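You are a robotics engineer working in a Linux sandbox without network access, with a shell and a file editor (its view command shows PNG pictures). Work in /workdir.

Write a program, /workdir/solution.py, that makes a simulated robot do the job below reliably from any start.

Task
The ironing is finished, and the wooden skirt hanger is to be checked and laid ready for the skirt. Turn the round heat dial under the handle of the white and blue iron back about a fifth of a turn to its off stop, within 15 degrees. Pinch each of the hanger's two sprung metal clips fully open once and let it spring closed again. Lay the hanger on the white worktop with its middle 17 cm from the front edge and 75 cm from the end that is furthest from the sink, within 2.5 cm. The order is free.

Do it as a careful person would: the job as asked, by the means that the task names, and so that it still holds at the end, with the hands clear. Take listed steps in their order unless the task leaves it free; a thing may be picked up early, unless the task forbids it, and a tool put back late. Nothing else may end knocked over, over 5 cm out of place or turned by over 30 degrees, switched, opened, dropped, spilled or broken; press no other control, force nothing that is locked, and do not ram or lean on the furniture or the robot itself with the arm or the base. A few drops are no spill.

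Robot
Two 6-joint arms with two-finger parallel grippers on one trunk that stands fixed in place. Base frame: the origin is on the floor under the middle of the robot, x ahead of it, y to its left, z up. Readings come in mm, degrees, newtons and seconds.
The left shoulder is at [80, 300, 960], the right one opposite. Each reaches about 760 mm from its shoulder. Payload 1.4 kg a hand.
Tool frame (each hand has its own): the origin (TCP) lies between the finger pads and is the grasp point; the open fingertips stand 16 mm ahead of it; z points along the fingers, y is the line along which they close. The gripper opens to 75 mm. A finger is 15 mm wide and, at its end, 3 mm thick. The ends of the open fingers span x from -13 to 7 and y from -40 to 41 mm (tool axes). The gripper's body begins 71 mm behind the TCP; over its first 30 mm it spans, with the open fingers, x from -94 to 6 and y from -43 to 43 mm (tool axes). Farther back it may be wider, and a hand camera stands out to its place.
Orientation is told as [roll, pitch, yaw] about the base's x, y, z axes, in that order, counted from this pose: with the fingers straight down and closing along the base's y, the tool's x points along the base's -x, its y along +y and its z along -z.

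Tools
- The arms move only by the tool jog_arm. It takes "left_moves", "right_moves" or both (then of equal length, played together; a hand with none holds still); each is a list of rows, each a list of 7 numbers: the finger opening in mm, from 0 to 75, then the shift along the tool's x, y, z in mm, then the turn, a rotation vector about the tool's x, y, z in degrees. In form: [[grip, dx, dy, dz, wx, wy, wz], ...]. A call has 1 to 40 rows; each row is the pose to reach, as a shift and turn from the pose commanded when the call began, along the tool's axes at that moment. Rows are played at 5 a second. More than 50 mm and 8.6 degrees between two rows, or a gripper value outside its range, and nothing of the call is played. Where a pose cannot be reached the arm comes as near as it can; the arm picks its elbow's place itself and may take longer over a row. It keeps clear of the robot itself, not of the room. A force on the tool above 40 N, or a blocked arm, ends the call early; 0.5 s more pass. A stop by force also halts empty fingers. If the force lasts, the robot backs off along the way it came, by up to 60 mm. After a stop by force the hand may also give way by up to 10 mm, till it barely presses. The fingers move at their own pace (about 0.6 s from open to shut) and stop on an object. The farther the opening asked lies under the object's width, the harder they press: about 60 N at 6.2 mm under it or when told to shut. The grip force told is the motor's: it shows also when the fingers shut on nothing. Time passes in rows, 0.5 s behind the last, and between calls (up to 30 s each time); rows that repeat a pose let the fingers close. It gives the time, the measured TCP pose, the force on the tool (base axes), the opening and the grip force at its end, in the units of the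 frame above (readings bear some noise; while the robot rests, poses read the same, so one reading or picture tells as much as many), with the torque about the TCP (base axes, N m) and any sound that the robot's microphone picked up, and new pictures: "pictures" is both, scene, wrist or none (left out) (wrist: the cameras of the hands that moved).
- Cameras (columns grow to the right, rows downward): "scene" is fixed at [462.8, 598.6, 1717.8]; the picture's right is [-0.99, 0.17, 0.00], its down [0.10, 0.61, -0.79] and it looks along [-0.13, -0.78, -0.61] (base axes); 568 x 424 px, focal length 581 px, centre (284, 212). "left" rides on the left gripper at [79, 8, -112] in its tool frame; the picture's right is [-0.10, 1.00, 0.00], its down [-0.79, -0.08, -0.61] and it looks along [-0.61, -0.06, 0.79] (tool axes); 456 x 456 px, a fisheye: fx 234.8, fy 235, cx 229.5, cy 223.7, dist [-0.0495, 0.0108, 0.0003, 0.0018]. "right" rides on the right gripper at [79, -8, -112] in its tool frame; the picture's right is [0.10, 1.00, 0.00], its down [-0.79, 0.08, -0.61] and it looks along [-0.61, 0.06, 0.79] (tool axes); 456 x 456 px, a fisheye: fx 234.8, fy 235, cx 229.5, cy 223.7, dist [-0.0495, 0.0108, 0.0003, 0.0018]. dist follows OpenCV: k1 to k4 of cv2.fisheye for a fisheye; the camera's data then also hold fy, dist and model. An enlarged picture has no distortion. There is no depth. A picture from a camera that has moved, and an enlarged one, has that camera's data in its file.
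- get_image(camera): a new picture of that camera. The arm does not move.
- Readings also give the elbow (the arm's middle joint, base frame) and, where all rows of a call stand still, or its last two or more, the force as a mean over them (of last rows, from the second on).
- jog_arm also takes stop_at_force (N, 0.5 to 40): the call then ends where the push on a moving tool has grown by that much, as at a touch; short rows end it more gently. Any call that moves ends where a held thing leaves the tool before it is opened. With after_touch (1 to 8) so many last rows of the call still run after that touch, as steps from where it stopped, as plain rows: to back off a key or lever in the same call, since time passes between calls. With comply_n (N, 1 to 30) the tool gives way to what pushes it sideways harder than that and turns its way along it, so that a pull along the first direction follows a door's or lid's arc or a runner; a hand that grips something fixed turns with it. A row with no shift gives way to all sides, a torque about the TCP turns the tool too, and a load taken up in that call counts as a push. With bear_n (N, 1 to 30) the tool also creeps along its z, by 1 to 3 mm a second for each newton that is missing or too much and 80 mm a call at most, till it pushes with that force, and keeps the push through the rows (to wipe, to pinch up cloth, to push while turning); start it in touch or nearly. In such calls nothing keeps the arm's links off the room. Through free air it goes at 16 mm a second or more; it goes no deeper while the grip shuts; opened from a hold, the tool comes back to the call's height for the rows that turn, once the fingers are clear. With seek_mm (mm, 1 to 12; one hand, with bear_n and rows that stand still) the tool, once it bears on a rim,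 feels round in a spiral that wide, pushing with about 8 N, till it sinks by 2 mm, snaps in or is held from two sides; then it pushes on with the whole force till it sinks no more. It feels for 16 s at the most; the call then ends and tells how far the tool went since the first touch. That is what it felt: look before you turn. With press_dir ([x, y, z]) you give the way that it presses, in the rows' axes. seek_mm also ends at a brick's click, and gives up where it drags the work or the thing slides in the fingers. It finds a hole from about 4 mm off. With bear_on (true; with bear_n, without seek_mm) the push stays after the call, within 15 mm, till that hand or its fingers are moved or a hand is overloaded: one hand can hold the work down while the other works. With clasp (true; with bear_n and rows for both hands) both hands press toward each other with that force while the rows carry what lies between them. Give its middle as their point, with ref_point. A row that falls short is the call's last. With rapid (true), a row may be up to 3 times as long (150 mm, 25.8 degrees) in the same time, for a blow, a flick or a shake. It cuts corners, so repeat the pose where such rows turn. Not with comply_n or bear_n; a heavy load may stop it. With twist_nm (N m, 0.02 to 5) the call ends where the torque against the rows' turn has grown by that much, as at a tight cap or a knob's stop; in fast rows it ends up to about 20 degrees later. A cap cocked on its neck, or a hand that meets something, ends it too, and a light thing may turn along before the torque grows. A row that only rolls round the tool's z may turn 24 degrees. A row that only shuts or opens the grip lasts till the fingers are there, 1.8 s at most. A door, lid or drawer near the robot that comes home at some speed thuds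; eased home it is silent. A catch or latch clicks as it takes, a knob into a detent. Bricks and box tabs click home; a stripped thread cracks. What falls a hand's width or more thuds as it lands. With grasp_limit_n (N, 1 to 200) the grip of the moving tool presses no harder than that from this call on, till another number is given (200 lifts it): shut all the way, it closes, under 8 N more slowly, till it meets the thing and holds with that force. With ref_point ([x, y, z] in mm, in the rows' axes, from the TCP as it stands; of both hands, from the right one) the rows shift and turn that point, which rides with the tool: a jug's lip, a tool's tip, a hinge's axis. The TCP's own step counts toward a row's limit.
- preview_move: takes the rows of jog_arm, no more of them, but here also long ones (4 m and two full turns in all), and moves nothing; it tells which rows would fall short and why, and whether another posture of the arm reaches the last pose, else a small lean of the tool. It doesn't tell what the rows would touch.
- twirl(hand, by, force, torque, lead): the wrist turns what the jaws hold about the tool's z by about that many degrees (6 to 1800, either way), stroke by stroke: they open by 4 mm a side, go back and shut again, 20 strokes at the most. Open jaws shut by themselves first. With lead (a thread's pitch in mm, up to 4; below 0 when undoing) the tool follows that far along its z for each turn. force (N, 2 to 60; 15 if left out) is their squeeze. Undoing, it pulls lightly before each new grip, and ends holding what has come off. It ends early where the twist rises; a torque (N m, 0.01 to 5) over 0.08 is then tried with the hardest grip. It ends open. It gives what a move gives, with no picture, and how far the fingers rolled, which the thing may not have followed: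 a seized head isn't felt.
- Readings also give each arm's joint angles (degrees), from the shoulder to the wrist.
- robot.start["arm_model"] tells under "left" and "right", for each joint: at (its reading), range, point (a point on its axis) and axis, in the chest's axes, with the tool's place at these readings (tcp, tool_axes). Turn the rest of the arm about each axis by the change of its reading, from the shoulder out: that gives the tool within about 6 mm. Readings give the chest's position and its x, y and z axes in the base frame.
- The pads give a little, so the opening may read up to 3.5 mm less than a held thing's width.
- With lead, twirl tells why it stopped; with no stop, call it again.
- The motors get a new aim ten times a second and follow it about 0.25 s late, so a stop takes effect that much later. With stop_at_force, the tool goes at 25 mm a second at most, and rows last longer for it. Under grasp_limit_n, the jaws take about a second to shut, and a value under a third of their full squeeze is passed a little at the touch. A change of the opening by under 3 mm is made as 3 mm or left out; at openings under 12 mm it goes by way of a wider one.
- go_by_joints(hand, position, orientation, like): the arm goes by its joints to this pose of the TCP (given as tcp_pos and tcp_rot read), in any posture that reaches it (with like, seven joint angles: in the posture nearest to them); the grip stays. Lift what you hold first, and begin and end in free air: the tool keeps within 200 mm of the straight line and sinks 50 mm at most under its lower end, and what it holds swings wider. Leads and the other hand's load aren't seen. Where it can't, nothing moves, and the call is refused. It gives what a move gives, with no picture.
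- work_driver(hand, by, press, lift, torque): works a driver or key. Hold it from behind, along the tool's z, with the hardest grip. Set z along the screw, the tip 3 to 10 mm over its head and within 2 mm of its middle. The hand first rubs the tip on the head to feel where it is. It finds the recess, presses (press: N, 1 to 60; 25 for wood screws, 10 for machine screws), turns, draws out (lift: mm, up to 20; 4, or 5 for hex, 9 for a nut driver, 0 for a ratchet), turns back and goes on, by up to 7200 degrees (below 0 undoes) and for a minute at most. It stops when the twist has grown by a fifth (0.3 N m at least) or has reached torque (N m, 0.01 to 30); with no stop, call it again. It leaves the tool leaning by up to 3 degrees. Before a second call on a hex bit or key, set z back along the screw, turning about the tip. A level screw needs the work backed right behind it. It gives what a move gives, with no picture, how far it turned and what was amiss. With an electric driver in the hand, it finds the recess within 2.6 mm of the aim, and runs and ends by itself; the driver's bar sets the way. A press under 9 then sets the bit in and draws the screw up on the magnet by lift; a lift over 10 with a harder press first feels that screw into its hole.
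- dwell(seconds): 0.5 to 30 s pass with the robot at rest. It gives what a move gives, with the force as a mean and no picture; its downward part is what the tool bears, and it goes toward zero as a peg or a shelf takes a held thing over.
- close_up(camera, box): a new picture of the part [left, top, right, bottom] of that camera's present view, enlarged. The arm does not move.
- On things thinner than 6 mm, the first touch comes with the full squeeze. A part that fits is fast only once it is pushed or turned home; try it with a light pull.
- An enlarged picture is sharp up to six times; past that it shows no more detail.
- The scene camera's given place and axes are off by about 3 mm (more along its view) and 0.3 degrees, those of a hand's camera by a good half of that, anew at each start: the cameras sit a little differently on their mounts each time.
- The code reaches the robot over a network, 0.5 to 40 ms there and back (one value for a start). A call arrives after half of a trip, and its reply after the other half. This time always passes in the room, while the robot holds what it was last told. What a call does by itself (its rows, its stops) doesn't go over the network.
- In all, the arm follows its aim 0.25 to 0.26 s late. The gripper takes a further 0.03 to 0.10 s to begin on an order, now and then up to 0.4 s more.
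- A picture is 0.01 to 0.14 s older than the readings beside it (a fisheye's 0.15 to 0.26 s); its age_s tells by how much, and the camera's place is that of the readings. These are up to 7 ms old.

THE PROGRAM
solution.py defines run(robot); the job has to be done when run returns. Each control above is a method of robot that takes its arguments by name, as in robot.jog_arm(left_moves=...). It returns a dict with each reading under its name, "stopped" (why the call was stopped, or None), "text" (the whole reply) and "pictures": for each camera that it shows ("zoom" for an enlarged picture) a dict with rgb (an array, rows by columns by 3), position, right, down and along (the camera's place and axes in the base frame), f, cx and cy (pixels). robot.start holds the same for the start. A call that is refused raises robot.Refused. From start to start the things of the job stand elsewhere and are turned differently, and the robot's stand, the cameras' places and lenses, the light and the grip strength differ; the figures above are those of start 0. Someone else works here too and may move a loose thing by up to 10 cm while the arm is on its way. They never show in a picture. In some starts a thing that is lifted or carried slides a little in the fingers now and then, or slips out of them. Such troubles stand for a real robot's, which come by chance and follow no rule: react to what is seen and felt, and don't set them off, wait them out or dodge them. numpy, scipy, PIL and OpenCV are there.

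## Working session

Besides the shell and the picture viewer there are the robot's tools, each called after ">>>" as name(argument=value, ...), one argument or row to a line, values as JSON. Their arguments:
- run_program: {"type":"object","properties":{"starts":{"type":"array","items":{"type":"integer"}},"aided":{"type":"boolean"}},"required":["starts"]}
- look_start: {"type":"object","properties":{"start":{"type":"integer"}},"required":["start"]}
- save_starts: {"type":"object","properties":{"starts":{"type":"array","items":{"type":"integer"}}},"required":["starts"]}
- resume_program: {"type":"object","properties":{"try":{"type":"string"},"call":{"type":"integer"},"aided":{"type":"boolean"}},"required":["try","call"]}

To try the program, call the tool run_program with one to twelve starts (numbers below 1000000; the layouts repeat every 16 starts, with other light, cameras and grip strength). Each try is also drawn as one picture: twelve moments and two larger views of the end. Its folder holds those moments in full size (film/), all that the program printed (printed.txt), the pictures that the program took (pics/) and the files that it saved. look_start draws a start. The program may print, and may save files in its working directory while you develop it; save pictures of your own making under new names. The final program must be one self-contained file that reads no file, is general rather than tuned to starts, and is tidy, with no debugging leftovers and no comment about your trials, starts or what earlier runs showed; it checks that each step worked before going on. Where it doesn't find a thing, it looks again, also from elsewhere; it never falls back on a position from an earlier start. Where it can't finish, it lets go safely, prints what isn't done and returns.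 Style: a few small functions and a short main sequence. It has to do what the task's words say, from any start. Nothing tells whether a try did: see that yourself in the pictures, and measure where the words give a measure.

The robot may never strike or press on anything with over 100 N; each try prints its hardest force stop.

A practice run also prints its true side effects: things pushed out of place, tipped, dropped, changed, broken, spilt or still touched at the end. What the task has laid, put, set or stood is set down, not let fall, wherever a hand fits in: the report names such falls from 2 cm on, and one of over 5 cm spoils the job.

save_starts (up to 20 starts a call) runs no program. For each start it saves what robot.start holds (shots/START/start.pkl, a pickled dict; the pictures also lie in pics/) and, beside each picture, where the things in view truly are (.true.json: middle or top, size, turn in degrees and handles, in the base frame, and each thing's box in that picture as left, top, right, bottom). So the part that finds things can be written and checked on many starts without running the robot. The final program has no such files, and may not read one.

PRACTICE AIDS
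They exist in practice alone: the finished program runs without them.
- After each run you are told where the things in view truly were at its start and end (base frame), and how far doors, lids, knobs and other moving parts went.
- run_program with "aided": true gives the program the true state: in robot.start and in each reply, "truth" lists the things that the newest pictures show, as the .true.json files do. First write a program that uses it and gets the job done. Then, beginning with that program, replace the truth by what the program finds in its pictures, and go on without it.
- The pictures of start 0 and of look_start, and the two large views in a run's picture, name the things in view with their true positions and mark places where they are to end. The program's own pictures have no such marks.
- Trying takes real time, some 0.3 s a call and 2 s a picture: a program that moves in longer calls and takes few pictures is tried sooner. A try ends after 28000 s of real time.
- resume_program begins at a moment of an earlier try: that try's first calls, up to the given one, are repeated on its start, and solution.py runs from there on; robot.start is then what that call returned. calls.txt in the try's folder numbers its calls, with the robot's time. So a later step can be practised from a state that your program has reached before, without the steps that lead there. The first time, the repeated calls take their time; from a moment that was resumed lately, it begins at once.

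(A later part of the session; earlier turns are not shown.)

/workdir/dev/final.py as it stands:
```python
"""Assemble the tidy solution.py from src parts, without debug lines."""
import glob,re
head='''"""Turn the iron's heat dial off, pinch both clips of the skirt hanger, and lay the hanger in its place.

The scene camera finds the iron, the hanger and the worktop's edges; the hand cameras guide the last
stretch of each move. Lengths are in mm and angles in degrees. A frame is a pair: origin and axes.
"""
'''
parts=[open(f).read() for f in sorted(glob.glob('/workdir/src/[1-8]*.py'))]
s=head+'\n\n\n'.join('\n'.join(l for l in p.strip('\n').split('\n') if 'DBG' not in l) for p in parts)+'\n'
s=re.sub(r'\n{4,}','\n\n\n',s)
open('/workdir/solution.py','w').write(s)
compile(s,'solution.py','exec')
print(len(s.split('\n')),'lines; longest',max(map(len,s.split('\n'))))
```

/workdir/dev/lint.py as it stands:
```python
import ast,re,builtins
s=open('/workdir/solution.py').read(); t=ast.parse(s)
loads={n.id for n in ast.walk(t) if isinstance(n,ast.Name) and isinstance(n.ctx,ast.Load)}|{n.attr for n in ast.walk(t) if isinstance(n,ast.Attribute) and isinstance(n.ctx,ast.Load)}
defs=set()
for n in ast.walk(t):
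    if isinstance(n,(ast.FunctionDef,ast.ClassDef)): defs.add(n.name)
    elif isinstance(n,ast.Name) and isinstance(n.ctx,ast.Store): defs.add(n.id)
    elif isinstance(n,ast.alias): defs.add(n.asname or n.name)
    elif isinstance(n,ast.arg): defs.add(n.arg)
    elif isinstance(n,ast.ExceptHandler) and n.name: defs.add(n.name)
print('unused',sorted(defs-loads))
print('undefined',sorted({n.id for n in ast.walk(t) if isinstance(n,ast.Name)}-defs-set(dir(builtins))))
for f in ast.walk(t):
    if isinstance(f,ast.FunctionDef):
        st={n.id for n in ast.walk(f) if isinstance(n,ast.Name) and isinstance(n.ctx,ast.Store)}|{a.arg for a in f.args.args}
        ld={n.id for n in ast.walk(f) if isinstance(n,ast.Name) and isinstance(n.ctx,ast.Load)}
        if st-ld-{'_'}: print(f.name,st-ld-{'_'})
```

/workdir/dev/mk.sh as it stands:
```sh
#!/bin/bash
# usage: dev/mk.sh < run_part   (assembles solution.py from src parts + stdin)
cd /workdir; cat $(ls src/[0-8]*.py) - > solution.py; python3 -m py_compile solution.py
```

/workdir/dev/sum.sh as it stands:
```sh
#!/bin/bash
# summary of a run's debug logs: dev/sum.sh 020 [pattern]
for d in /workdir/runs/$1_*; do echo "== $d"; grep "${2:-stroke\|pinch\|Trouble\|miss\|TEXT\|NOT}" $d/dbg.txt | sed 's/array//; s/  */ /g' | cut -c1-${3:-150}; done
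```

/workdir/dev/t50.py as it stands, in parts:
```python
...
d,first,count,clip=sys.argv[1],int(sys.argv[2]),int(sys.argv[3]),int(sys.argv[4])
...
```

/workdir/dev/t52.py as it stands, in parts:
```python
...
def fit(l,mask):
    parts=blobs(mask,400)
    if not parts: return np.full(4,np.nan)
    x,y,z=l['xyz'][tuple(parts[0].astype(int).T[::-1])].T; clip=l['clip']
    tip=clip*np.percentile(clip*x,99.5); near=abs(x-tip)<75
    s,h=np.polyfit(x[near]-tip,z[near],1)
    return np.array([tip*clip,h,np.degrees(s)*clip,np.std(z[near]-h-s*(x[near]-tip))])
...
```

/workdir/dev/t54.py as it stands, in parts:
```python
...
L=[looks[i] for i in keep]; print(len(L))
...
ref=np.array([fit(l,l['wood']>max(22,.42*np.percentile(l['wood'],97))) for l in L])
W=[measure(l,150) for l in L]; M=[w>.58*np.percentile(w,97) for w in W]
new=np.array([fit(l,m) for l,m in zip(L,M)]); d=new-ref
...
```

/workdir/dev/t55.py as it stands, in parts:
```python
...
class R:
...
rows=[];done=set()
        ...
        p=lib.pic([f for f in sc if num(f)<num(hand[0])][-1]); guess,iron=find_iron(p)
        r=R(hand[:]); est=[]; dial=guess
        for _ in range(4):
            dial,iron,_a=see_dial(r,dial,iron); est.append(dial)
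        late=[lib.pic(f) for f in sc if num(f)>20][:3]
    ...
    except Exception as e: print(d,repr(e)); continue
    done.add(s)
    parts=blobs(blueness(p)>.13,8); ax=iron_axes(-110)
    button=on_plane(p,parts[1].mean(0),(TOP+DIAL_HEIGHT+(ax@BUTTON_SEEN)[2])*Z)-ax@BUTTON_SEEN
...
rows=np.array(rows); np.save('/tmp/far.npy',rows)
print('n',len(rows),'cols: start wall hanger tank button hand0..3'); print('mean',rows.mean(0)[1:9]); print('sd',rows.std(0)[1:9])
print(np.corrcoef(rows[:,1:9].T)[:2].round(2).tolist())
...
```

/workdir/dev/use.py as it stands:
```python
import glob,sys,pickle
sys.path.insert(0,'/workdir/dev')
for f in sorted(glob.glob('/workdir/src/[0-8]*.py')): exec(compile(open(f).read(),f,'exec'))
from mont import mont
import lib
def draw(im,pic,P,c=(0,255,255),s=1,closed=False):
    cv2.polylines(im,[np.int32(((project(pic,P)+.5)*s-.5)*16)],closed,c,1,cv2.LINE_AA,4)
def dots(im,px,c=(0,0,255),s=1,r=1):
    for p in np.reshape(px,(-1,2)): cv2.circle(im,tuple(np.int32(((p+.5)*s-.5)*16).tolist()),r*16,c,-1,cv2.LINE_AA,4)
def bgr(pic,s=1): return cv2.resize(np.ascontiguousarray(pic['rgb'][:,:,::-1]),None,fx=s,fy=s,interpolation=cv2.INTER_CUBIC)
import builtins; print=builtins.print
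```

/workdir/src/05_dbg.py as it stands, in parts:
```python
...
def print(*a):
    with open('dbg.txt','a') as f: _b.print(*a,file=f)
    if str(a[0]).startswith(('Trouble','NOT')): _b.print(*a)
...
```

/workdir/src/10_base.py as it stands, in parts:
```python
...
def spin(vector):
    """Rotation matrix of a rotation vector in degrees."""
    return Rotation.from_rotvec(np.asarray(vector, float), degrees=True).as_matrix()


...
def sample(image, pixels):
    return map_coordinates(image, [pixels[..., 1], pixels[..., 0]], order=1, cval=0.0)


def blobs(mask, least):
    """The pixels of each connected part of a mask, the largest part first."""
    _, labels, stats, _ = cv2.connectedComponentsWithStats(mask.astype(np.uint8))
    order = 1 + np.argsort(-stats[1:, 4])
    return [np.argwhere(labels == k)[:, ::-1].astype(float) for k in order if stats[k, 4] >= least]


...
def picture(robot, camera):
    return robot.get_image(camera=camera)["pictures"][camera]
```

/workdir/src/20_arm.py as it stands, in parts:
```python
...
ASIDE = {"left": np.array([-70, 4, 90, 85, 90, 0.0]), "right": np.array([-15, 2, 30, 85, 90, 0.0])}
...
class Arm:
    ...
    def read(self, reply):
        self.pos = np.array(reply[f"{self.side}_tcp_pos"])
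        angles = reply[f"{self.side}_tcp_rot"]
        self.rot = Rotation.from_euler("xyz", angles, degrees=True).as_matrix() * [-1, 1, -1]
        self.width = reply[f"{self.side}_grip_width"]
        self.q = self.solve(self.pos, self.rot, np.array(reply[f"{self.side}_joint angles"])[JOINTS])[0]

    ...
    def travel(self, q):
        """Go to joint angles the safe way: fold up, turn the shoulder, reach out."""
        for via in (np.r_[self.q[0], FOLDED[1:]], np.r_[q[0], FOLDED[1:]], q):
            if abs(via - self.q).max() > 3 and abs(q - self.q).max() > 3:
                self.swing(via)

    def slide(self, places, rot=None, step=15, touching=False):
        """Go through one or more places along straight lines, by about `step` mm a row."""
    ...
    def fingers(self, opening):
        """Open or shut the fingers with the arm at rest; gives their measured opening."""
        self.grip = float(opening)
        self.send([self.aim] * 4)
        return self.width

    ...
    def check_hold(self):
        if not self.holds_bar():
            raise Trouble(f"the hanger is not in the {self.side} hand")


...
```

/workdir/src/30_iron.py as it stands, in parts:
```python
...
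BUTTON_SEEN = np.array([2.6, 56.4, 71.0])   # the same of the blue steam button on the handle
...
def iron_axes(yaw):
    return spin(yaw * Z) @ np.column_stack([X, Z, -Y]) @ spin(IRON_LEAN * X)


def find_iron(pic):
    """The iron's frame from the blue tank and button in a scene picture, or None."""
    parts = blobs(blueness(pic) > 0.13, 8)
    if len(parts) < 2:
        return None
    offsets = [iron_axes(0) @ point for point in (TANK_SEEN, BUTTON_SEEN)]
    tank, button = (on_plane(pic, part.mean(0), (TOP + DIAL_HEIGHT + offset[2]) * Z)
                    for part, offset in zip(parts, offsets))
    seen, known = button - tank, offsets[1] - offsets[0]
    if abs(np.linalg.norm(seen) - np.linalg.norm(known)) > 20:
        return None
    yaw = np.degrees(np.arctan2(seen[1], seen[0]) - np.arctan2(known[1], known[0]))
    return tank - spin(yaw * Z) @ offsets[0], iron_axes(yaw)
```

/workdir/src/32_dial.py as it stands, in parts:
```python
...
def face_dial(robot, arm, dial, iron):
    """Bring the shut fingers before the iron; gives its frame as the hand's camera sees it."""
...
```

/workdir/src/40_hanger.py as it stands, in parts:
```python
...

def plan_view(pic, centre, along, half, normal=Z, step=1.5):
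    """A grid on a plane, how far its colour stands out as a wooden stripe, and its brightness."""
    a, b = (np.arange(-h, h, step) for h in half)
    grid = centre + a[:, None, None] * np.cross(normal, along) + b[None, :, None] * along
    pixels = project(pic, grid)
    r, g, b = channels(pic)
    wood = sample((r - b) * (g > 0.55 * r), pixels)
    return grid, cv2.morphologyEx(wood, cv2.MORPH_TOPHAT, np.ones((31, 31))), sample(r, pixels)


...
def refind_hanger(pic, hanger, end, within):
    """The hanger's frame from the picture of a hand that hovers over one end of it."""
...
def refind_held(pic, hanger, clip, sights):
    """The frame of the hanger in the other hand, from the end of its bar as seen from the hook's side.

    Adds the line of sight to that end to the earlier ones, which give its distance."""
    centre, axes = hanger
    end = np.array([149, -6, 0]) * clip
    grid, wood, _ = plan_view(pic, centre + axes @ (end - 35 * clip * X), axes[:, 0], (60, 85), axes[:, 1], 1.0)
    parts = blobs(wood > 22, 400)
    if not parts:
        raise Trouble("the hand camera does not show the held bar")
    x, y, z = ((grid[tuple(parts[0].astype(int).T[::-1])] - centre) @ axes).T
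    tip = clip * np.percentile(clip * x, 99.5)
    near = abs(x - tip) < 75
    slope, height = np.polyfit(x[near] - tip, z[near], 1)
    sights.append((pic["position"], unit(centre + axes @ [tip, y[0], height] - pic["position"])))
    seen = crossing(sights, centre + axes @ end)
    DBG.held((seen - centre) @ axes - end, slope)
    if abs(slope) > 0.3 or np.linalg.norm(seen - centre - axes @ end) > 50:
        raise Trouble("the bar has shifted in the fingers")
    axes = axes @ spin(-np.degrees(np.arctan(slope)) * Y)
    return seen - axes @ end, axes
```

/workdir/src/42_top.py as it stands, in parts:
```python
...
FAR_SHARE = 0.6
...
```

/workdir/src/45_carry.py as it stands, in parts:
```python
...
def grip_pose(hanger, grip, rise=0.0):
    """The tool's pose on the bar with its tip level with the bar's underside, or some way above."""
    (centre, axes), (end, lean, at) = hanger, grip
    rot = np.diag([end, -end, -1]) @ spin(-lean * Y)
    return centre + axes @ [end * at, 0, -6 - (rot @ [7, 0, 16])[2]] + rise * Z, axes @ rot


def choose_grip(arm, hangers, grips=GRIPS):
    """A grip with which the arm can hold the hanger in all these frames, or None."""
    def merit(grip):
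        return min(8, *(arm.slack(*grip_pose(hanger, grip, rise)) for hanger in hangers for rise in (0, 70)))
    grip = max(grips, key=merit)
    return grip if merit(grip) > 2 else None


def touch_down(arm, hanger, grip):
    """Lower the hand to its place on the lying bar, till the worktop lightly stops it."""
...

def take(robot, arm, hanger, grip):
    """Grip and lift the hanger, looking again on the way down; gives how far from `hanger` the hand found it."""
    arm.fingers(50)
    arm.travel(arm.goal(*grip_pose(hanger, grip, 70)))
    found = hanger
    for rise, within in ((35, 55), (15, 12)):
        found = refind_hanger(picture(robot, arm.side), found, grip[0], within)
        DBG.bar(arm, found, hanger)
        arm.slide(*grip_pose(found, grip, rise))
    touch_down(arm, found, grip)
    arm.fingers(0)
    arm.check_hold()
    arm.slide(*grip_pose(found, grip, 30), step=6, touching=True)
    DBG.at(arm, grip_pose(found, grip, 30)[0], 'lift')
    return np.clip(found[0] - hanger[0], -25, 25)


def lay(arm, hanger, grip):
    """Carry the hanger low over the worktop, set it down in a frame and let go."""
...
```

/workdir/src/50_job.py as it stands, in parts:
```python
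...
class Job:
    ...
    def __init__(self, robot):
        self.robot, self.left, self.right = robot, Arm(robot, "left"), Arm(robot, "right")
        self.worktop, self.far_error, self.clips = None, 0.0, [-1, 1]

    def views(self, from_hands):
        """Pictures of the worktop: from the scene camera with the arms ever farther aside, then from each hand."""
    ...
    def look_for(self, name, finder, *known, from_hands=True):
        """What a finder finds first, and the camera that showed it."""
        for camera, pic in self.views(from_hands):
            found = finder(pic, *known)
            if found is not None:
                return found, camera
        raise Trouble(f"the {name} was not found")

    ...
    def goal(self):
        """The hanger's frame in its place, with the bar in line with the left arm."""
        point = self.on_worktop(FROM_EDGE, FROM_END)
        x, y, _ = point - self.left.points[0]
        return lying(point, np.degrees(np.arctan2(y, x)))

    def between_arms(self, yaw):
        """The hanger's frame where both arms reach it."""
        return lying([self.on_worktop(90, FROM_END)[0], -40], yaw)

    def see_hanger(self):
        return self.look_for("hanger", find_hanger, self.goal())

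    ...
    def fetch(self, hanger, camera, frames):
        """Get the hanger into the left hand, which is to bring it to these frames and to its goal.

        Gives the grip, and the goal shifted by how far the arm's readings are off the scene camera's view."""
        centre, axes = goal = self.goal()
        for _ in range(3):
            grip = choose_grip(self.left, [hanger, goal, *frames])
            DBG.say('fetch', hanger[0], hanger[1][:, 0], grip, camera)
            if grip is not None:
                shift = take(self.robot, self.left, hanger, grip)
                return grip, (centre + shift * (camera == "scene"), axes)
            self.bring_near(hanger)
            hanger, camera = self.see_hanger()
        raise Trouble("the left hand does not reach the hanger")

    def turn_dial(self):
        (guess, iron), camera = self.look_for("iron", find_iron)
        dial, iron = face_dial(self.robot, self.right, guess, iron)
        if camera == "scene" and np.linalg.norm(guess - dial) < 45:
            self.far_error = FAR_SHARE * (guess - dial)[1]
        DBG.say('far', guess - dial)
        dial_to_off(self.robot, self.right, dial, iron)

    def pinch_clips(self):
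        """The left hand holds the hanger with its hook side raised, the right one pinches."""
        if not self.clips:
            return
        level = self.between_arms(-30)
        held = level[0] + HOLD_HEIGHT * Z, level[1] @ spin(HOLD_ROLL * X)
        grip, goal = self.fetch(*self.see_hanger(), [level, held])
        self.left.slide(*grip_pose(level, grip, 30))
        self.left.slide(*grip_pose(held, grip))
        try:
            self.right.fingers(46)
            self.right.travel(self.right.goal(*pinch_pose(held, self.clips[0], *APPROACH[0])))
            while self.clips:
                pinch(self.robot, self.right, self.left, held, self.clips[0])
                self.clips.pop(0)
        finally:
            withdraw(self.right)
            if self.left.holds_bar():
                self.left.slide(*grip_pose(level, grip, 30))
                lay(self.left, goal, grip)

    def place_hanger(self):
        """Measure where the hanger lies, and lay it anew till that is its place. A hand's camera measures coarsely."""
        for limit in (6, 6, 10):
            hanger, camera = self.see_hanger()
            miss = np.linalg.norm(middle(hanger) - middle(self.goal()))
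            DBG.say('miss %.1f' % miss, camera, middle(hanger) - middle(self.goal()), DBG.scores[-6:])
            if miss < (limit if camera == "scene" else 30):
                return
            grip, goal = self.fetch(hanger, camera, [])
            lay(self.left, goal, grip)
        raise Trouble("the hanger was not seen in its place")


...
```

```bash
cd /workdir && cp -r src keep/src030 && python3 - <<'E'
def sub(f,a,b):
    s=open(f).read(); assert s.count(a)==1,(f,a,s.count(a)); open(f,'w').write(s.replace(a,b))
# held bar
sub('src/40_hanger.py','''    end = np.array([149, -6, 0]) * clip
    grid, wood, _ = plan_view(pic, centre + axes @ (end - 35 * clip * X), axes[:, 0], (60, 85), axes[:, 1], 1.0)
    parts = blobs(wood > 22, 400)
''','''    end = np.array([148, -6, 0]) * clip
    grid, wood, light = plan_view(pic, centre + axes @ (end - 35 * clip * X), axes[:, 0], (60, 85), axes[:, 1], 1.0)
    wood = wood / (light + 150)             # shaded wood stays in, brownish shadows drop out
    parts = blobs(wood > max(0.09, 0.55 * np.percentile(wood, 97)), 400)
''')
# iron anchored on the button
sub('src/30_iron.py','return tank - spin(yaw * Z) @ offsets[0], iron_axes(yaw)','return button - spin(yaw * Z) @ offsets[1], iron_axes(yaw)')
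sub('src/50_job.py','''        (guess, iron), camera = self.look_for("iron", find_iron)
        dial, iron = face_dial(self.robot, self.right, guess, iron)
        if camera == "scene" and np.linalg.norm(guess - dial) < 45:
            self.far_error = FAR_SHARE * (guess - dial)[1]
        DBG.say('far', guess - dial)
''','''        (guess, axes), camera = self.look_for("iron", find_iron)
        dial, iron = face_dial(self.robot, self.right, guess, axes)
        error = guess - dial + (axes - iron) @ BUTTON_SEEN
        if camera == "scene" and np.linalg.norm(error) < 45:
            self.far_error = FAR_SHARE * error[1]
        DBG.say('far', error)
''')
# hover split off take
sub('src/45_carry.py','''def take(robot, arm, hanger, grip):
    """Grip and lift the hanger, looking again on the way down; gives how far from `hanger` the hand found it."""
    arm.fingers(50)
    arm.travel(arm.goal(*grip_pose(hanger, grip, 70)))
    found = hanger
    for rise, within in ((35, 55), (15, 12)):
        found = refind_hanger(picture(robot, arm.side), found, grip[0], within)
        DBG.bar(arm, found, hanger)
        arm.slide(*grip_pose(found, grip, rise))
    touch_down(arm, found, grip)
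    arm.fingers(0)
    arm.check_hold()
    arm.slide(*grip_pose(found, grip, 30), step=6, touching=True)
    DBG.at(arm, grip_pose(found, grip, 30)[0], 'lift')
    return np.clip(found[0] - hanger[0], -25, 25)
''','''def hover(robot, arm, hanger, grip):
    """Bring the open hand close over the hanger, looking again on the way; gives its frame as the hand sees it."""
    arm.fingers(50)
    arm.travel(arm.goal(*grip_pose(hanger, grip, 70)))
    found = refind_hanger(picture(robot, arm.side), hanger, grip[0], within=55)
    DBG.bar(arm, found, hanger)
    arm.slide(*grip_pose(found, grip, 35))
    return refind_hanger(picture(robot, arm.side), found, grip[0], within=12)


def take(robot, arm, hanger, grip):
    """Grip and lift the hanger; gives how far from `hanger` the hand found it."""
    found = hover(robot, arm, hanger, grip)
    DBG.bar(arm, found, hanger)
    arm.slide(*grip_pose(found, grip, 15))
    touch_down(arm, found, grip)
    arm.fingers(0)
    arm.check_hold()
    arm.slide(*grip_pose(found, grip, 30), step=6, touching=True)
    DBG.at(arm, grip_pose(found, grip, 30)[0], 'lift')
    return found[0] - hanger[0]
''')
sub('src/50_job.py','''        self.worktop, self.far_error, self.clips = None, 0.0, [-1, 1]
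''','''        self.worktop, self.far_error, self.clips = None, 0.0, [-1, 1]
        self.shift = np.zeros(3)            # from where the scene camera sees the hanger to where the left hand does
''')
sub('src/50_job.py','''        Gives the grip, and the goal shifted by how far the arm's readings are off the scene camera's view."""''','''        Gives the grip, and the goal as that arm's readings have it."""''')
sub('src/50_job.py','''                return grip, (centre + shift * (camera == "scene"), axes)
''','''                if camera == "scene" and np.linalg.norm(shift) < 32:
                    self.shift = shift
                return grip, (centre + self.shift, axes)
''')
sub('src/50_job.py','''                lay(self.left, goal, grip)

    def place_hanger(self):
        """Measure where the hanger lies, and lay it anew till that is its place. A hand's camera measures coarsely."""
        for limit in (6, 6, 10):
            hanger, camera = self.see_hanger()
''','''                lay(self.left, self.between_arms(-10) if self.clips else goal, grip)

    def measure_hanger(self):
        """Like see_hanger; but where the scene camera does not show it, the left hand measures it from close by."""
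        hanger, camera = self.see_hanger()
        grip = None if camera == "scene" else choose_grip(self.left, [hanger])
        if grip is None:
            return hanger, camera
        centre, axes = found = hover(self.robot, self.left, hanger, grip)
        self.left.slide(*grip_pose(found, grip, 70))
        self.left.travel(ASIDE["left"])
        return (centre - self.shift, axes), "left"

    def place_hanger(self):
        """Measure where the hanger lies, and lay it anew till that is its place."""
        for limit in (6, 8, 10):
            hanger, camera = self.measure_hanger()
''')
sub('src/50_job.py','if miss < (limit if camera == "scene" else 30):','if miss < limit:')
E
python3 - <<'E'
import re
s=open('/workdir/dev/t55.py').read()
s=s.replace("r=R(hand[:]); est=[]; dial=guess","r=R(hand[:]); est=[]; dial=guess; axes=iron")
s=s.replace("est.append(dial)","est.append(guess-dial+(axes-iron)@BUTTON_SEEN+piv)")
s=s[:s.index("print('n'")]+'''e=rows[:,1]-.7*rows[:,2]
print(len(rows),'e',e.mean(),e.std())
for k in range(4):
    f=rows[:,5+k]; print(k,'fit',np.polyfit(f,e,1).round(2).tolist(),'resid with .6: mean %.1f sd %.1f max %.1f'%((e-.6*f).mean(),(e-.6*f).std(),abs(e-.6*f).max()))
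'''
open('/workdir/dev/t56.py','w').write(s)
s=open('/workdir/dev/t54.py').read()
s=s[:s.index('W=[measure')]+'''W=[l['wood']/(cv2.GaussianBlur(l['im'][:,:,2].astype(np.float32),(0,0),.7)+150) for l in L]
for share in (.4,.45,.5,.55,.6,.65,.7):
    new=np.array([fit(l,w>max(.09,share*np.percentile(w,97))) for l,w in zip(L,W)]); d=new-ref
    print(share,[(L[i]['f'][5:18],L[i]['k']) for i in np.where(~(abs(d[:,:2]).max(1)<3))[0] if L[i]['k']],np.nanmedian(d,0)[:3].round(1))
print(np.percentile([np.percentile(w,97) for w in W],[0,2,5,50])*100)
'''
open('/workdir/dev/t57.py','w').write(s)
E
python3 dev/t56.py | grep -v Trouble; python3 dev/t57.py | tail -8 | cut -c1-300
```

```text
39 e 1.2975685615783186 6.514472331858255
0 fit [0.56, 0.85] resid with .6: mean 0.8 sd 3.5 max 10.1
1 fit [0.6, 0.34] resid with .6: mean 0.3 sd 3.9 max 11.2
2 fit [0.57, 0.65] resid with .6: mean 0.6 sd 4.1 max 11.3
3 fit [0.56, 0.77] resid with .6: mean 0.7 sd 4.2 max 11.6
0.4 [('027_start213/', 2)] [-0.  0. -0.]
0.45 [] [-0.  0. -0.]
0.5 [] [-0.5  0.  -0.1]
0.55 [('023_start44/p', 2)] [-0.8  0.  -0.1]
0.6 [('023_start44/p', 2), ('026_start239/', 2), ('027_start44/p', 2)] [-1. -0. -0.]
0.65 [('023_start44/p', 2), ('026_start239/', 2), ('027_start44/p', 2)] [-1.  -0.  -0.1]
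0.7 [('023_start44/p', 2), ('026_start239/', 2), ('027_start44/p', 2), ('028_start1008', 2)] [-1.  -0.  -0.1]
[ 7.  16.9 18.2 22.7]
```

```bash
cd /workdir && python3 - <<'E'
def sub(f,a,b):
    s=open(f).read(); assert s.count(a)==1,(f,a,s.count(a)); open(f,'w').write(s.replace(a,b))
sub('src/40_hanger.py','''def plan_view(pic, centre, along, half, normal=Z, step=1.5):
    """A grid on a plane, how far its colour stands out as a wooden stripe, and its brightness."""
''','''def plan_view(pic, centre, along, half, normal=Z, step=1.5, shady=False):
    """A grid on a plane, how far its colour stands out as a wooden stripe, and its brightness.

    With `shady`, colour counts for more where it is dark, which tells shaded wood from brownish shadows."""
''')
sub('src/40_hanger.py','''    wood = sample((r - b) * (g > 0.55 * r), pixels)
''','''    wood = sample((r - b) * (g > 0.55 * r) * (350 / (r + 150) if shady else 1), pixels)
''')
sub('src/40_hanger.py','''    grid, wood, light = plan_view(pic, centre + axes @ (end - 35 * clip * X), axes[:, 0], (60, 85), axes[:, 1], 1.0)
    wood = wood / (light + 150)             # shaded wood stays in, brownish shadows drop out
    parts = blobs(wood > max(0.09, 0.55 * np.percentile(wood, 97)), 400)
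''','''    grid, wood, _ = plan_view(pic, centre + axes @ (end - 35 * clip * X), axes[:, 0], (60, 85),
                              normal=axes[:, 1], step=1.0, shady=True)
    parts = blobs(wood > max(30, 0.56 * np.percentile(wood, 97)), 400)
''')
s=open('dev/t56.py').read()
s=s.replace("est.append(guess-dial+(axes-iron)@BUTTON_SEEN+piv)","est.append((dial,iron))")
s=s.replace("    done.add(s)\n","""    done.add(s); (d0,i0),(d1,i1)=est[:2]; up=lambda i:iron_axes(np.degrees(np.arctan2(i[1,0],i[0,0]))); B=BUTTON_SEEN
    est=[guess+axes@B-d0-i0@B+piv, guess+axes@B-d0-up(i0)@B+piv, guess-d0+piv, guess+axes@B-(d0+i0@B+d1+i1@B)/2+piv]
""")
open('dev/t56.py','w').write(s)
E
python3 dev/t56.py | grep -v Trouble; python3 dev/t50.py runs/030_start1019 80 9 -1
```

```text
39 e 1.2975685615783186 6.514472331858255
0 fit [0.56, 0.85] resid with .6: mean 0.8 sd 3.5 max 10.1
1 fit [0.57, 1.45] resid with .6: mean 1.5 sd 3.3 max 10.7
2 fit [0.48, 1.56] resid with .6: mean 1.6 sd 4.2 max 21.9
3 fit [0.59, 0.59] resid with .6: mean 0.6 sd 3.6 max 9.7
 held [ 10.3  -7.9 -16.5] 1.2
 held [ -6.9 -15.6   5.5] -0.9
 held [-3.2 -3.1  2.2] 0.9
 held [-1.1 -0.2 -8.4] 0.3
 held [ 1.8 -1.4  4.1] 0.2
 held [0.7 1.5 3.2] -0.6
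 held [-1.7  0.2 -8.8] 0.8
 held [-0.7 -5.3  4.7] -0.4
 held [3.8 4.5 5. ] -0.4
```

```bash
cd /workdir && dev/mk.sh </dev/null
```

```text
(no output)
```

>>> run_program(
  starts=[1019,206,1007],
)

```text
start 1019: the program ran to its end; ended at 251 s after 126 calls; force stops 0; side effects: none; picture: runs/033_start1019/film.png
truly, at the start (base frame, mm): steam iron heat dial middle [575.0, -571.0, 1018.0], turned to 70.0 degrees (shut 0.0, open 270.0); skirt hanger left clip middle [554.0, -148.0, 923.0], turned to -0.0 degrees (shut 0.0, open 22.0); skirt hanger right clip middle [334.0, -148.0, 923.0], turned to -0.0 degrees (shut 0.0, open 22.0); skirt hanger middle [444.0, -169.0, 916.0], turned -180.0 degrees; white worktop top [480.0, -150.0, 910.0], turned -180.0 degrees; boiler mains switch middle [211.0, -687.0, 1101.0], turned to 10.0 degrees (shut -10.0, open 10.0); washer programme dial middle [299.0, 170.0, 754.0], turned to 0.0 degrees (shut 0.0, open 300.0); washer start button middle [305.0, 373.0, 730.0], slid to -0.0 (shut 0.0, open 3.0); washer extra rinse button middle [305.0, 417.0, 730.0], slid to -0.0 (shut 0.0, open 3.0); washer spin speed button middle [305.0, 461.0, 730.0], slid to -0.0 (shut 0.0, open 3.0); steam iron middle [569.0, -569.0, 1035.0], turned 160.0 degrees; steam iron cord middle [621.0, -638.0, 918.0]; detergent drawer middle [367.0, 610.0, 736.0], slid to 0.0 (shut 0.0, open 150.0); handkerchief middle [718.0, 422.0, 918.0], its own corners [[817.0, 533.0, 919.0], [610.0, 518.0, 918.0], [619.0, 311.0, 918.0], [826.0, 324.0, 918.0]], 100% lying open
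truly, at the end (base frame, mm): steam iron heat dial middle [575.0, -571.0, 1018.0], turned to 0.0 degrees (shut 0.0, open 270.0); skirt hanger left clip middle [591.0, 20.0, 923.0], turned to -0.0 degrees (shut 0.0, open 22.0); skirt hanger right clip middle [398.0, 126.0, 923.0], turned to -0.0 degrees (shut 0.0, open 22.0); skirt hanger middle [485.0, 55.0, 916.0], turned 151.0 degrees; white worktop top [480.0, -150.0, 910.0], turned -180.0 degrees; boiler mains switch middle [211.0, -687.0, 1101.0], turned to 10.0 degrees (shut -10.0, open 10.0)
truly, parts that move: steam iron heat dial turns from 0 (shut) to 270 (open) degrees: 70 at the start, -0 to 70 on the way, 0 at the end; skirt hanger left clip turns from 0 (shut) to 22 (open) degrees: -0 at the start, -0 to 22 on the way, -0 at the end; skirt hanger right clip turns from 0 (shut) to 22 (open) degrees: -0 at the start, -0 to 22 on the way, -0 at the end; boiler mains switch turns from -10 (shut) to 10 (open) degrees: 10 at the start, 10 to 10 on the way, 10 at the end; washer programme dial turns from 0 (shut) to 300 (open) degrees: 0 at the start, 0 to 0 on the way, 0 at the end; washer start button slides from 0 (shut) to 3 (open) mm: -0 at the start, -0 to -0 on the way, -0 at the end; washer extra rinse button slides from 0 (shut) to 3 (open) mm: -0 at the start, -0 to -0 on the way, -0 at the end; washer spin speed button slides from 0 (shut) to 3 (open) mm: -0 at the start, -0 to -0 on the way, -0 at the end

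start 206: the program ran to its end; ended at 263 s after 141 calls; force stops 0; side effects: none; picture: runs/033_start206/film.png
truly, at the start (base frame, mm): steam iron heat dial middle [575.0, -621.0, 1018.0], turned to 70.0 degrees (shut 0.0, open 270.0); skirt hanger left clip middle [551.0, -194.0, 923.0], turned to -0.0 degrees (shut 0.0, open 22.0); skirt hanger right clip middle [331.0, -194.0, 923.0], turned to -0.0 degrees (shut 0.0, open 22.0); skirt hanger middle [441.0, -215.0, 916.0], turned -180.0 degrees; white worktop top [480.0, -200.0, 910.0], turned -180.0 degrees; washer start button middle [305.0, 323.0, 730.0], slid to -0.0 (shut 0.0, open 3.0); washer extra rinse button middle [305.0, 367.0, 730.0], slid to -0.0 (shut 0.0, open 3.0); washer spin speed button middle [305.0, 411.0, 730.0], slid to -0.0 (shut 0.0, open 3.0); washer programme dial middle [299.0, 120.0, 754.0], turned to 0.0 degrees (shut 0.0, open 300.0); steam iron middle [569.0, -619.0, 1035.0], turned 160.0 degrees; detergent drawer middle [367.0, 560.0, 736.0], slid to 0.0 (shut 0.0, open 150.0); handkerchief middle [718.0, 372.0, 918.0], its own corners [[817.0, 483.0, 919.0], [610.0, 468.0, 918.0], [619.0, 261.0, 918.0], [826.0, 274.0, 918.0]], 100% lying open
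truly, at the end (base frame, mm): steam iron heat dial middle [575.0, -621.0, 1018.0], turned to 0.0 degrees (shut 0.0, open 270.0); skirt hanger left clip middle [586.0, -49.0, 923.0], turned to -0.0 degrees (shut 0.0, open 22.0); skirt hanger right clip middle [405.0, 76.0, 923.0], turned to -0.0 degrees (shut 0.0, open 22.0); skirt hanger middle [483.0, -4.0, 916.0], turned 145.0 degrees; white worktop top [480.0, -200.0, 910.0], turned -180.0 degrees; washer spin speed button middle [305.0, 411.0, 730.0], slid to -0.0 (shut 0.0, open 3.0); detergent drawer middle [367.0, 560.0, 736.0], slid to 0.0 (shut 0.0, open 150.0); washer extra rinse button middle [305.0, 367.0, 730.0], slid to -0.0 (shut 0.0, open 3.0); washer start button middle [305.0, 323.0, 730.0], slid to -0.0 (shut 0.0, open 3.0); bucket handle middle [349.0, -69.0, 666.0], turned to -0.0 degrees (shut 0.0, open 200.0); steam iron middle [569.0, -619.0, 1035.0], turned 160.0 degrees
truly, parts that move: steam iron heat dial turns from 0 (shut) to 270 (open) degrees: 70 at the start, -0 to 70 on the way, 0 at the end; skirt hanger left clip turns from 0 (shut) to 22 (open) degrees: -0 at the start, -0 to 22 on the way, -0 at the end; skirt hanger right clip turns from 0 (shut) to 22 (open) degrees: -0 at the start, -0 to 22 on the way, -0 at the end; washer start button slides from 0 (shut) to 3 (open) mm: -0 at the start, -0 to -0 on the way, -0 at the end; washer extra rinse button slides from 0 (shut) to 3 (open) mm: -0 at the start, -0 to -0 on the way, -0 at the end; washer spin speed button slides from 0 (shut) to 3 (open) mm: -0 at the start, -0 to -0 on the way, -0 at the end; washer programme dial turns from 0 (shut) to 300 (open) degrees: 0 at the start, 0 to 0 on the way, 0 at the end; detergent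 drawer slides from 0 (shut) to 150 (open) mm: 0 at the start, 0 to 0 on the way, 0 at the end

start 1007: the program ran to its end; ended at 230 s after 121 calls; force stops 0; side effects: none; picture: runs/033_start1007/film.png
truly, at the start (base frame, mm): steam iron heat dial middle [575.0, -421.0, 1018.0], turned to 70.0 degrees (shut 0.0, open 270.0); skirt hanger left clip middle [582.0, -126.0, 923.0], turned to -0.0 degrees (shut 0.0, open 22.0); skirt hanger right clip middle [362.0, -126.0, 923.0], turned to -0.0 degrees (shut 0.0, open 22.0); skirt hanger middle [472.0, -147.0, 916.0], turned -180.0 degrees; white worktop top [480.0, 0.0, 910.0], turned -180.0 degrees; washer start button middle [305.0, 523.0, 730.0], slid to -0.0 (shut 0.0, open 3.0); washer programme dial middle [299.0, 320.0, 754.0], turned to 0.0 degrees (shut 0.0, open 300.0); washer extra rinse button middle [305.0, 567.0, 730.0], slid to -0.0 (shut 0.0, open 3.0); steam iron middle [569.0, -419.0, 1035.0], turned 160.0 degrees; washer spin speed button middle [305.0, 611.0, 730.0], slid to -0.0 (shut 0.0, open 3.0); steam iron cord middle [621.0, -488.0, 918.0]; detergent drawer middle [367.0, 760.0, 736.0], slid to 0.0 (shut 0.0, open 150.0)
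truly, at the end (base frame, mm): steam iron heat dial middle [575.0, -421.0, 1018.0], turned to 0.0 degrees (shut 0.0, open 270.0); skirt hanger left clip middle [596.0, 195.0, 923.0], turned to -0.0 degrees (shut 0.0, open 22.0); skirt hanger right clip middle [381.0, 243.0, 923.0], turned to -0.0 degrees (shut 0.0, open 22.0); skirt hanger middle [484.0, 199.0, 916.0], turned 167.0 degrees; white worktop top [480.0, 0.0, 910.0], turned -180.0 degrees; boiler mains switch middle [211.0, -537.0, 1101.0], turned to 10.0 degrees (shut -10.0, open 10.0); steam iron middle [569.0, -419.0, 1035.0], turned 160.0 degrees; washer start button middle [305.0, 523.0, 730.0], slid to -0.0 (shut 0.0, open 3.0); washer extra rinse button middle [305.0, 567.0, 730.0], slid to -0.0 (shut 0.0, open 3.0); washer spin speed button middle [305.0, 611.0, 730.0], slid to -0.0 (shut 0.0, open 3.0); washer programme dial middle [299.0, 320.0, 754.0], turned to 0.0 degrees (shut 0.0, open 300.0); steam iron cord middle [621.0, -488.0, 918.0]; detergent drawer middle [367.0, 760.0, 736.0], slid to 0.0 (shut 0.0, open 150.0)
truly, parts that move: steam iron heat dial turns from 0 (shut) to 270 (open) degrees: 70 at the start, -0 to 70 on the way, 0 at the end; skirt hanger left clip turns from 0 (shut) to 22 (open) degrees: -0 at the start, -0 to 22 on the way, -0 at the end; skirt hanger right clip turns from 0 (shut) to 22 (open) degrees: -0 at the start, -0 to 22 on the way, -0 at the end; washer start button slides from 0 (shut) to 3 (open) mm: -0 at the start, -0 to -0 on the way, -0 at the end; washer programme dial turns from 0 (shut) to 300 (open) degrees: 0 at the start, 0 to 0 on the way, 0 at the end; washer extra rinse button slides from 0 (shut) to 3 (open) mm: -0 at the start, -0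 to -0 on the way, -0 at the end; washer spin speed button slides from 0 (shut) to 3 (open) mm: -0 at the start, -0 to -0 on the way, -0 at the end; detergent drawer slides from 0 (shut) to 150 (open) mm: 0 at the start, 0 to 0 on the way, 0 at the end
Trouble in the step 'pinch both clips': the hanger is no longer where it was seen
```

```bash
cd /workdir && python3 dev/final.py; python3 dev/lint.py; dev/sum.sh 033 'far\|Trouble\|left bar\|pinch .* w 1\|miss' 90 | cut -c1-100
```

```text
828 lines; longest 118
unused ['_', '__init__', 'run']
undefined []
== /workdir/runs/033_start1007
far [ 2.7 -10.4 4.6]
Trouble in the step 'pinch both clips': the hanger is no longer where it was seen
left bar [(65, 28)] [7.1 8.3] -1.6
left bar [(61, 25)] [5.5 7.8] -1.7
 pinch -1 0 err [ 0.2 -1.4 -3.3] lag [-2.8 -2.6 -1.3] w 18.6 
 pinch 1 0 err [ 0.3 -1.4 -2.8] lag [-2.9 -2.1 -3.3] w 18.6 
miss 3.3 scene [ 0.2 -3.3 0. ] [(65, 28), (61, 25), (82, 6), (55, 4), (62, 5), (77, 33)]
== /workdir/runs/033_start1019
far [ 10.8 2. -13.2]
left bar [(60, 21)] [ -6.7 -13.8] -0.7
left bar [(63, 23)] [ -7. -13.] -0.8
 pinch -1 0 err [-2.1 -0.5 -2.2] lag [-1.3 -4.5 -0.6] w 18.6 
 pinch 1 0 err [ 0.7 -0.9 -3.7] lag [-3.8 -3.6 -3.7] w 18.6 
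left bar [(66, 27)] [-7.2 9.4] 0.8
miss 5.3 left [ 4.3 -3. 0. ] [(56, 5), (55, 5), (117, 14), (74, 30), (66, 27), (72, 34)]
== /workdir/runs/033_start206
far [ 3. -0.5 -4.8]
left bar [(65, 27)] [ 1.6 -8.3] -1.3
left bar [(63, 22)] [ 1.7 -9.1] -1.3
 pinch -1 0 err [-0.1 -1. -2.9] lag [-2.3 -3.1 -1.4] w 18.4 
 pinch 1 0 err [-0.2 0.3 -3.3] lag [-2.4 -4.1 -2.3] w 18.0 
 pinch 1 -8 err [ 0.8 -0.9 -2.9] lag [-2.8 -3.2 -3.6] w 17.8 
miss 8.8 scene [ 3.5 -8.1 0. ] [(52, 6), (65, 27), (63, 22), (105, 24), (51, 6), (47, 14)]
left bar [(73, 33)] [ 1.4 -5. ] -2.5
left bar [(69, 28)] [ 1.9 -6. ] -2.7
miss 3.8 scene [ 1.6 -3.4 0. ] [(47, 14), (73, 33), (69, 28), (94, 16), (51, 7), (35, 2)]
```

```bash
cd /workdir && cp solution.py keep/final034.py && cp -r src keep/src034 && md5sum solution.py && grep -c DBG solution.py
```

```text
11730729d95aab9456e88a5c5bbc4eff  solution.py
0
```

>>> run_program(
  starts=[1024,1025,1026,1027,1028,1029,1030,1031,1032,1033,1034,1035],
)

```text
start 1024: the program ran to its end; ended at 275 s after 143 calls; force stops 0; side effects: none; picture: runs/034_start1024/film.png
truly, at the start (base frame, mm): steam iron heat dial middle [575.0, -571.0, 1018.0], turned to 70.0 degrees (shut 0.0, open 270.0); skirt hanger left clip middle [553.0, -176.0, 923.0], turned to -0.0 degrees (shut 0.0, open 22.0); skirt hanger right clip middle [333.0, -176.0, 923.0], turned to -0.0 degrees (shut 0.0, open 22.0); skirt hanger middle [443.0, -197.0, 916.0], turned -180.0 degrees; white worktop top [480.0, -150.0, 910.0], turned -180.0 degrees; washer programme dial middle [299.0, 170.0, 754.0], turned to 0.0 degrees (shut 0.0, open 300.0); washer start button middle [305.0, 373.0, 730.0], slid to -0.0 (shut 0.0, open 3.0); washer extra rinse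 button middle [305.0, 417.0, 730.0], slid to -0.0 (shut 0.0, open 3.0); washer spin speed button middle [305.0, 461.0, 730.0], slid to -0.0 (shut 0.0, open 3.0); steam iron middle [569.0, -569.0, 1035.0], turned 160.0 degrees; detergent drawer middle [367.0, 610.0, 736.0], slid to 0.0 (shut 0.0, open 150.0); steam iron cord middle [621.0, -638.0, 918.0]; handkerchief middle [718.0, 422.0, 918.0], its own corners [[817.0, 533.0, 919.0], [610.0, 518.0, 918.0], [619.0, 311.0, 918.0], [826.0, 324.0, 918.0]], 100% lying open
truly, at the end (base frame, mm): steam iron heat dial middle [575.0, -571.0, 1018.0], turned to 0.0 degrees (shut 0.0, open 270.0); skirt hanger left clip middle [586.0, 18.0, 923.0], turned to -0.0 degrees (shut 0.0, open 22.0); skirt hanger right clip middle [396.0, 129.0, 923.0], turned to -0.0 degrees (shut 0.0, open 22.0); skirt hanger middle [481.0, 56.0, 916.0], turned 150.0 degrees; white worktop top [480.0, -150.0, 910.0], turned -180.0 degrees; washer spin speed button middle [305.0, 461.0, 730.0], slid to -0.0 (shut 0.0, open 3.0); washer extra rinse button middle [305.0, 417.0, 730.0], slid to -0.0 (shut 0.0, open 3.0); detergent drawer middle [367.0, 610.0, 736.0], slid to 0.0 (shut 0.0, open 150.0); washer start button middle [305.0, 373.0, 730.0], slid to -0.0 (shut 0.0, open 3.0); steam iron middle [569.0, -569.0, 1035.0], turned 160.0 degrees; boiler mains switch middle [211.0, -687.0, 1101.0], turned to 10.0 degrees (shut -10.0, open 10.0)
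truly, parts that move: steam iron heat dial turns from 0 (shut) to 270 (open) degrees: 70 at the start, -0 to 70 on the way, 0 at the end; skirt hanger left clip turns from 0 (shut) to 22 (open) degrees: -0 at the start, -0 to 22 on the way, -0 at the end; skirt hanger right clip turns from 0 (shut) to 22 (open) degrees: -0 at the start, -0 to 22 on the way, -0 at the end; washer programme dial turns from 0 (shut) to 300 (open) degrees: 0 at the start, 0 to 0 on the way, 0 at the end; washer start button slides from 0 (shut) to 3 (open) mm: -0 at the start, -0 to -0 on the way, -0 at the end; washer extra rinse button slides from 0 (shut) to 3 (open) mm: -0 at the start, -0 to -0 on the way, -0 at the end; washer spin speed button slides from 0 (shut) to 3 (open) mm: -0 at the start, -0 to -0 on the way, -0 at the end; detergent drawer slides from 0 (shut) to 150 (open) mm: 0 at the start, 0 to 0 on the way, 0 at the end
Trouble in the step 'pinch both clips': the hanger is no longer where it was seen

start 1025: the program ran to its end; ended at 257 s after 135 calls; force stops 0; side effects: none; picture: runs/034_start1025/film.png
truly, at the start (base frame, mm): steam iron heat dial middle [625.0, -471.0, 1018.0], turned to 70.0 degrees (shut 0.0, open 270.0); skirt hanger left clip middle [629.0, -260.0, 923.0], turned to -0.0 degrees (shut 0.0, open 22.0); skirt hanger right clip middle [409.0, -260.0, 923.0], turned to -0.0 degrees (shut 0.0, open 22.0); skirt hanger middle [519.0, -281.0, 916.0], turned -180.0 degrees; white worktop top [530.0, -50.0, 910.0], turned -180.0 degrees; washer programme dial middle [349.0, 270.0, 754.0], turned to 0.0 degrees (shut 0.0, open 300.0); washer start button middle [355.0, 473.0, 730.0], slid to -0.0 (shut 0.0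, open 3.0); washer extra rinse button middle [355.0, 517.0, 730.0], slid to -0.0 (shut 0.0, open 3.0); washer spin speed button middle [355.0, 561.0, 730.0], slid to -0.0 (shut 0.0, open 3.0); bucket handle middle [399.0, 81.0, 666.0], turned to -0.0 degrees (shut 0.0, open 200.0); boiler mains switch middle [261.0, -587.0, 1101.0], turned to 10.0 degrees (shut -10.0, open 10.0); steam iron middle [619.0, -469.0, 1035.0], turned 160.0 degrees; steam iron cord middle [671.0, -538.0, 918.0]; bucket middle [452.0, 5.0, 601.0], turned -180.0 degrees; detergent drawer middle [417.0, 710.0, 736.0], slid to 0.0 (shut 0.0, open 150.0)
truly, at the end (base frame, mm): steam iron heat dial middle [625.0, -471.0, 1018.0], turned to 0.0 degrees (shut 0.0, open 270.0); skirt hanger left clip middle [643.0, 142.0, 923.0], turned to -0.0 degrees (shut 0.0, open 22.0); skirt hanger right clip middle [434.0, 208.0, 923.0], turned to -0.0 degrees (shut 0.0, open 22.0); skirt hanger middle [532.0, 155.0, 916.0], turned 162.0 degrees; white worktop top [530.0, -50.0, 910.0], turned -180.0 degrees; washer extra rinse button middle [355.0, 517.0, 730.0], slid to -0.0 (shut 0.0, open 3.0); washer spin speed button middle [355.0, 561.0, 730.0], slid to -0.0 (shut 0.0, open 3.0); washer start button middle [355.0, 473.0, 730.0], slid to -0.0 (shut 0.0, open 3.0); steam iron middle [619.0, -469.0, 1035.0], turned 160.0 degrees; washer programme dial middle [349.0, 270.0, 754.0], turned to 0.0 degrees (shut 0.0, open 300.0); detergent drawer middle [417.0, 710.0, 736.0], slid to 0.0 (shut 0.0, open 150.0); steam iron cord middle [671.0, -538.0, 918.0]
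truly, parts that move: steam iron heat dial turns from 0 (shut) to 270 (open) degrees: 70 at the start, -0 to 70 on the way, 0 at the end; skirt hanger left clip turns from 0 (shut) to 22 (open) degrees: -0 at the start, -0 to 22 on the way, -0 at the end; skirt hanger right clip turns from 0 (shut) to 22 (open) degrees: -0 at the start, -0 to 22 on the way, -0 at the end; washer programme dial turns from 0 (shut) to 300 (open) degrees: 0 at the start, 0 to 0 on the way, 0 at the end; washer start button slides from 0 (shut) to 3 (open) mm: -0 at the start, -0 to -0 on the way, -0 at the end; washer extra rinse button slides from 0 (shut) to 3 (open) mm: -0 at the start, -0 to -0 on the way, -0 at the end; washer spin speed button slides from 0 (shut) to 3 (open) mm: -0 at the start, -0 to -0 on the way, -0 at the end; bucket handle turns from 0 (shut) to 200 (open) degrees: -0 at the start, -0 to -0 on the way, -0 at the end
Trouble in the step 'pinch both clips': the hanger is no longer where it was seen
Trouble in the step 'pinch both clips': the left arm stopped in row 12 (left hand): the held thing left the tool; the commanded pose is now the measured one

start 1026: the program ran to its end; ended at 315 s after 166 calls; force stops 0; side effects: none; picture: runs/034_start1026/film.png
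truly, at the start (base frame, mm): steam iron heat dial middle [575.0, -421.0, 1018.0], turned to 70.0 degrees (shut 0.0, open 270.0); skirt hanger left clip middle [576.0, -85.0, 923.0], turned to -0.0 degrees (shut 0.0, open 22.0); skirt hanger right clip middle [356.0, -85.0, 923.0], turned to -0.0 degrees (shut 0.0, open 22.0); skirt hanger middle [466.0, -106.0, 916.0], turned -180.0 degrees; white worktop top [480.0, 0.0, 910.0], turned -180.0 degrees; washer programme dial middle [299.0, 320.0, 754.0], turned to 0.0 degrees (shut 0.0, open 300.0); washer start button middle [305.0, 523.0, 730.0], slid to -0.0 (shut 0.0, open 3.0); washer extra rinse button middle [305.0, 567.0, 730.0], slid to -0.0 (shut 0.0, open 3.0); steam iron middle [569.0, -419.0, 1035.0], turned 160.0 degrees; washer spin speed button middle [305.0, 611.0, 730.0], slid to -0.0 (shut 0.0, open 3.0); steam iron cord middle [621.0, -488.0, 918.0]; detergent drawer middle [367.0, 760.0, 736.0], slid to 0.0 (shut 0.0, open 150.0)
truly, at the end (base frame, mm): steam iron heat dial middle [576.0, -421.0, 1018.0], turned to 0.0 degrees (shut 0.0, open 270.0); skirt hanger left clip middle [589.0, 199.0, 923.0], turned to -0.0 degrees (shut 0.0, open 22.0); skirt hanger right clip middle [373.0, 245.0, 923.0], turned to -0.0 degrees (shut 0.0, open 22.0); skirt hanger middle [477.0, 202.0, 916.0], turned 168.0 degrees; white worktop top [480.0, 0.0, 910.0], turned -180.0 degrees; steam iron middle [570.0, -418.0, 1035.0], turned 159.0 degrees; washer start button middle [305.0, 523.0, 730.0], slid to -0.0 (shut 0.0, open 3.0); washer extra rinse button middle [305.0, 567.0, 730.0], slid to -0.0 (shut 0.0, open 3.0); washer programme dial middle [299.0, 320.0, 754.0], turned to 0.0 degrees (shut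 0.0, open 300.0); steam iron cord middle [622.0, -487.0, 918.0]
truly, parts that move: steam iron heat dial turns from 0 (shut) to 270 (open) degrees: 70 at the start, -0 to 70 on the way, 0 at the end; skirt hanger left clip turns from 0 (shut) to 22 (open) degrees: -0 at the start, -0 to 22 on the way, -0 at the end; skirt hanger right clip turns from 0 (shut) to 22 (open) degrees: -0 at the start, -0 to 22 on the way, -0 at the end; washer programme dial turns from 0 (shut) to 300 (open) degrees: 0 at the start, 0 to 0 on the way, 0 at the end; washer start button slides from 0 (shut) to 3 (open) mm: -0 at the start, -0 to -0 on the way, -0 at the end; washer extra rinse button slides from 0 (shut) to 3 (open) mm: -0 at the start, -0 to -0 on the way, -0 at the end; washer spin speed button slides from 0 (shut) to 3 (open) mm: -0 at the start, -0 to -0 on the way, -0 at the end; detergent drawer slides from 0 (shut) to 150 (open) mm: 0 at the start, 0 to 0 on the way, 0 at the end
Trouble in the step 'pinch both clips': the right arm stopped in row 9 (right hand): the held thing left the tool; the commanded pose is now the measured one
Trouble in the step 'pinch both clips': the left arm stopped in row 6 (left hand): the held thing left the tool; the commanded pose is now the measured one

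start 1027: the program ran to its end; ended at 254 s after 133 calls; force stops 0; side effects: none; picture: runs/034_start1027/film.png
truly, at the start (base frame, mm): steam iron heat dial middle [625.0, -521.0, 1018.0], turned to 70.0 degrees (shut 0.0, open 270.0); skirt hanger left clip middle [601.0, -115.0, 923.0], turned to -0.0 degrees (shut 0.0, open 22.0); skirt hanger right clip middle [381.0, -115.0, 923.0], turned to -0.0 degrees (shut 0.0, open 22.0); skirt hanger middle [491.0, -136.0, 916.0], turned -180.0 degrees; white worktop top [530.0, -100.0, 910.0], turned -180.0 degrees; washer programme dial middle [349.0, 220.0, 754.0], turned to 0.0 degrees (shut 0.0, open 300.0); washer start button middle [355.0, 423.0, 730.0], slid to -0.0 (shut 0.0, open 3.0); washer extra rinse button middle [355.0, 467.0, 730.0], slid to -0.0 (shut 0.0, open 3.0); washer spin speed button middle [355.0, 511.0, 730.0], slid to -0.0 (shut 0.0, open 3.0); bucket handle middle [399.0, 31.0, 666.0], turned to -0.0 degrees (shut 0.0, open 200.0); detergent drawer middle [417.0, 660.0, 736.0], slid to 0.0 (shut 0.0, open 150.0); boiler mains switch middle [261.0, -637.0, 1101.0], turned to 10.0 degrees (shut -10.0, open 10.0); bucket middle [452.0, -45.0, 601.0], turned -180.0 degrees; steam iron middle [619.0, -519.0, 1035.0], turned 160.0 degrees
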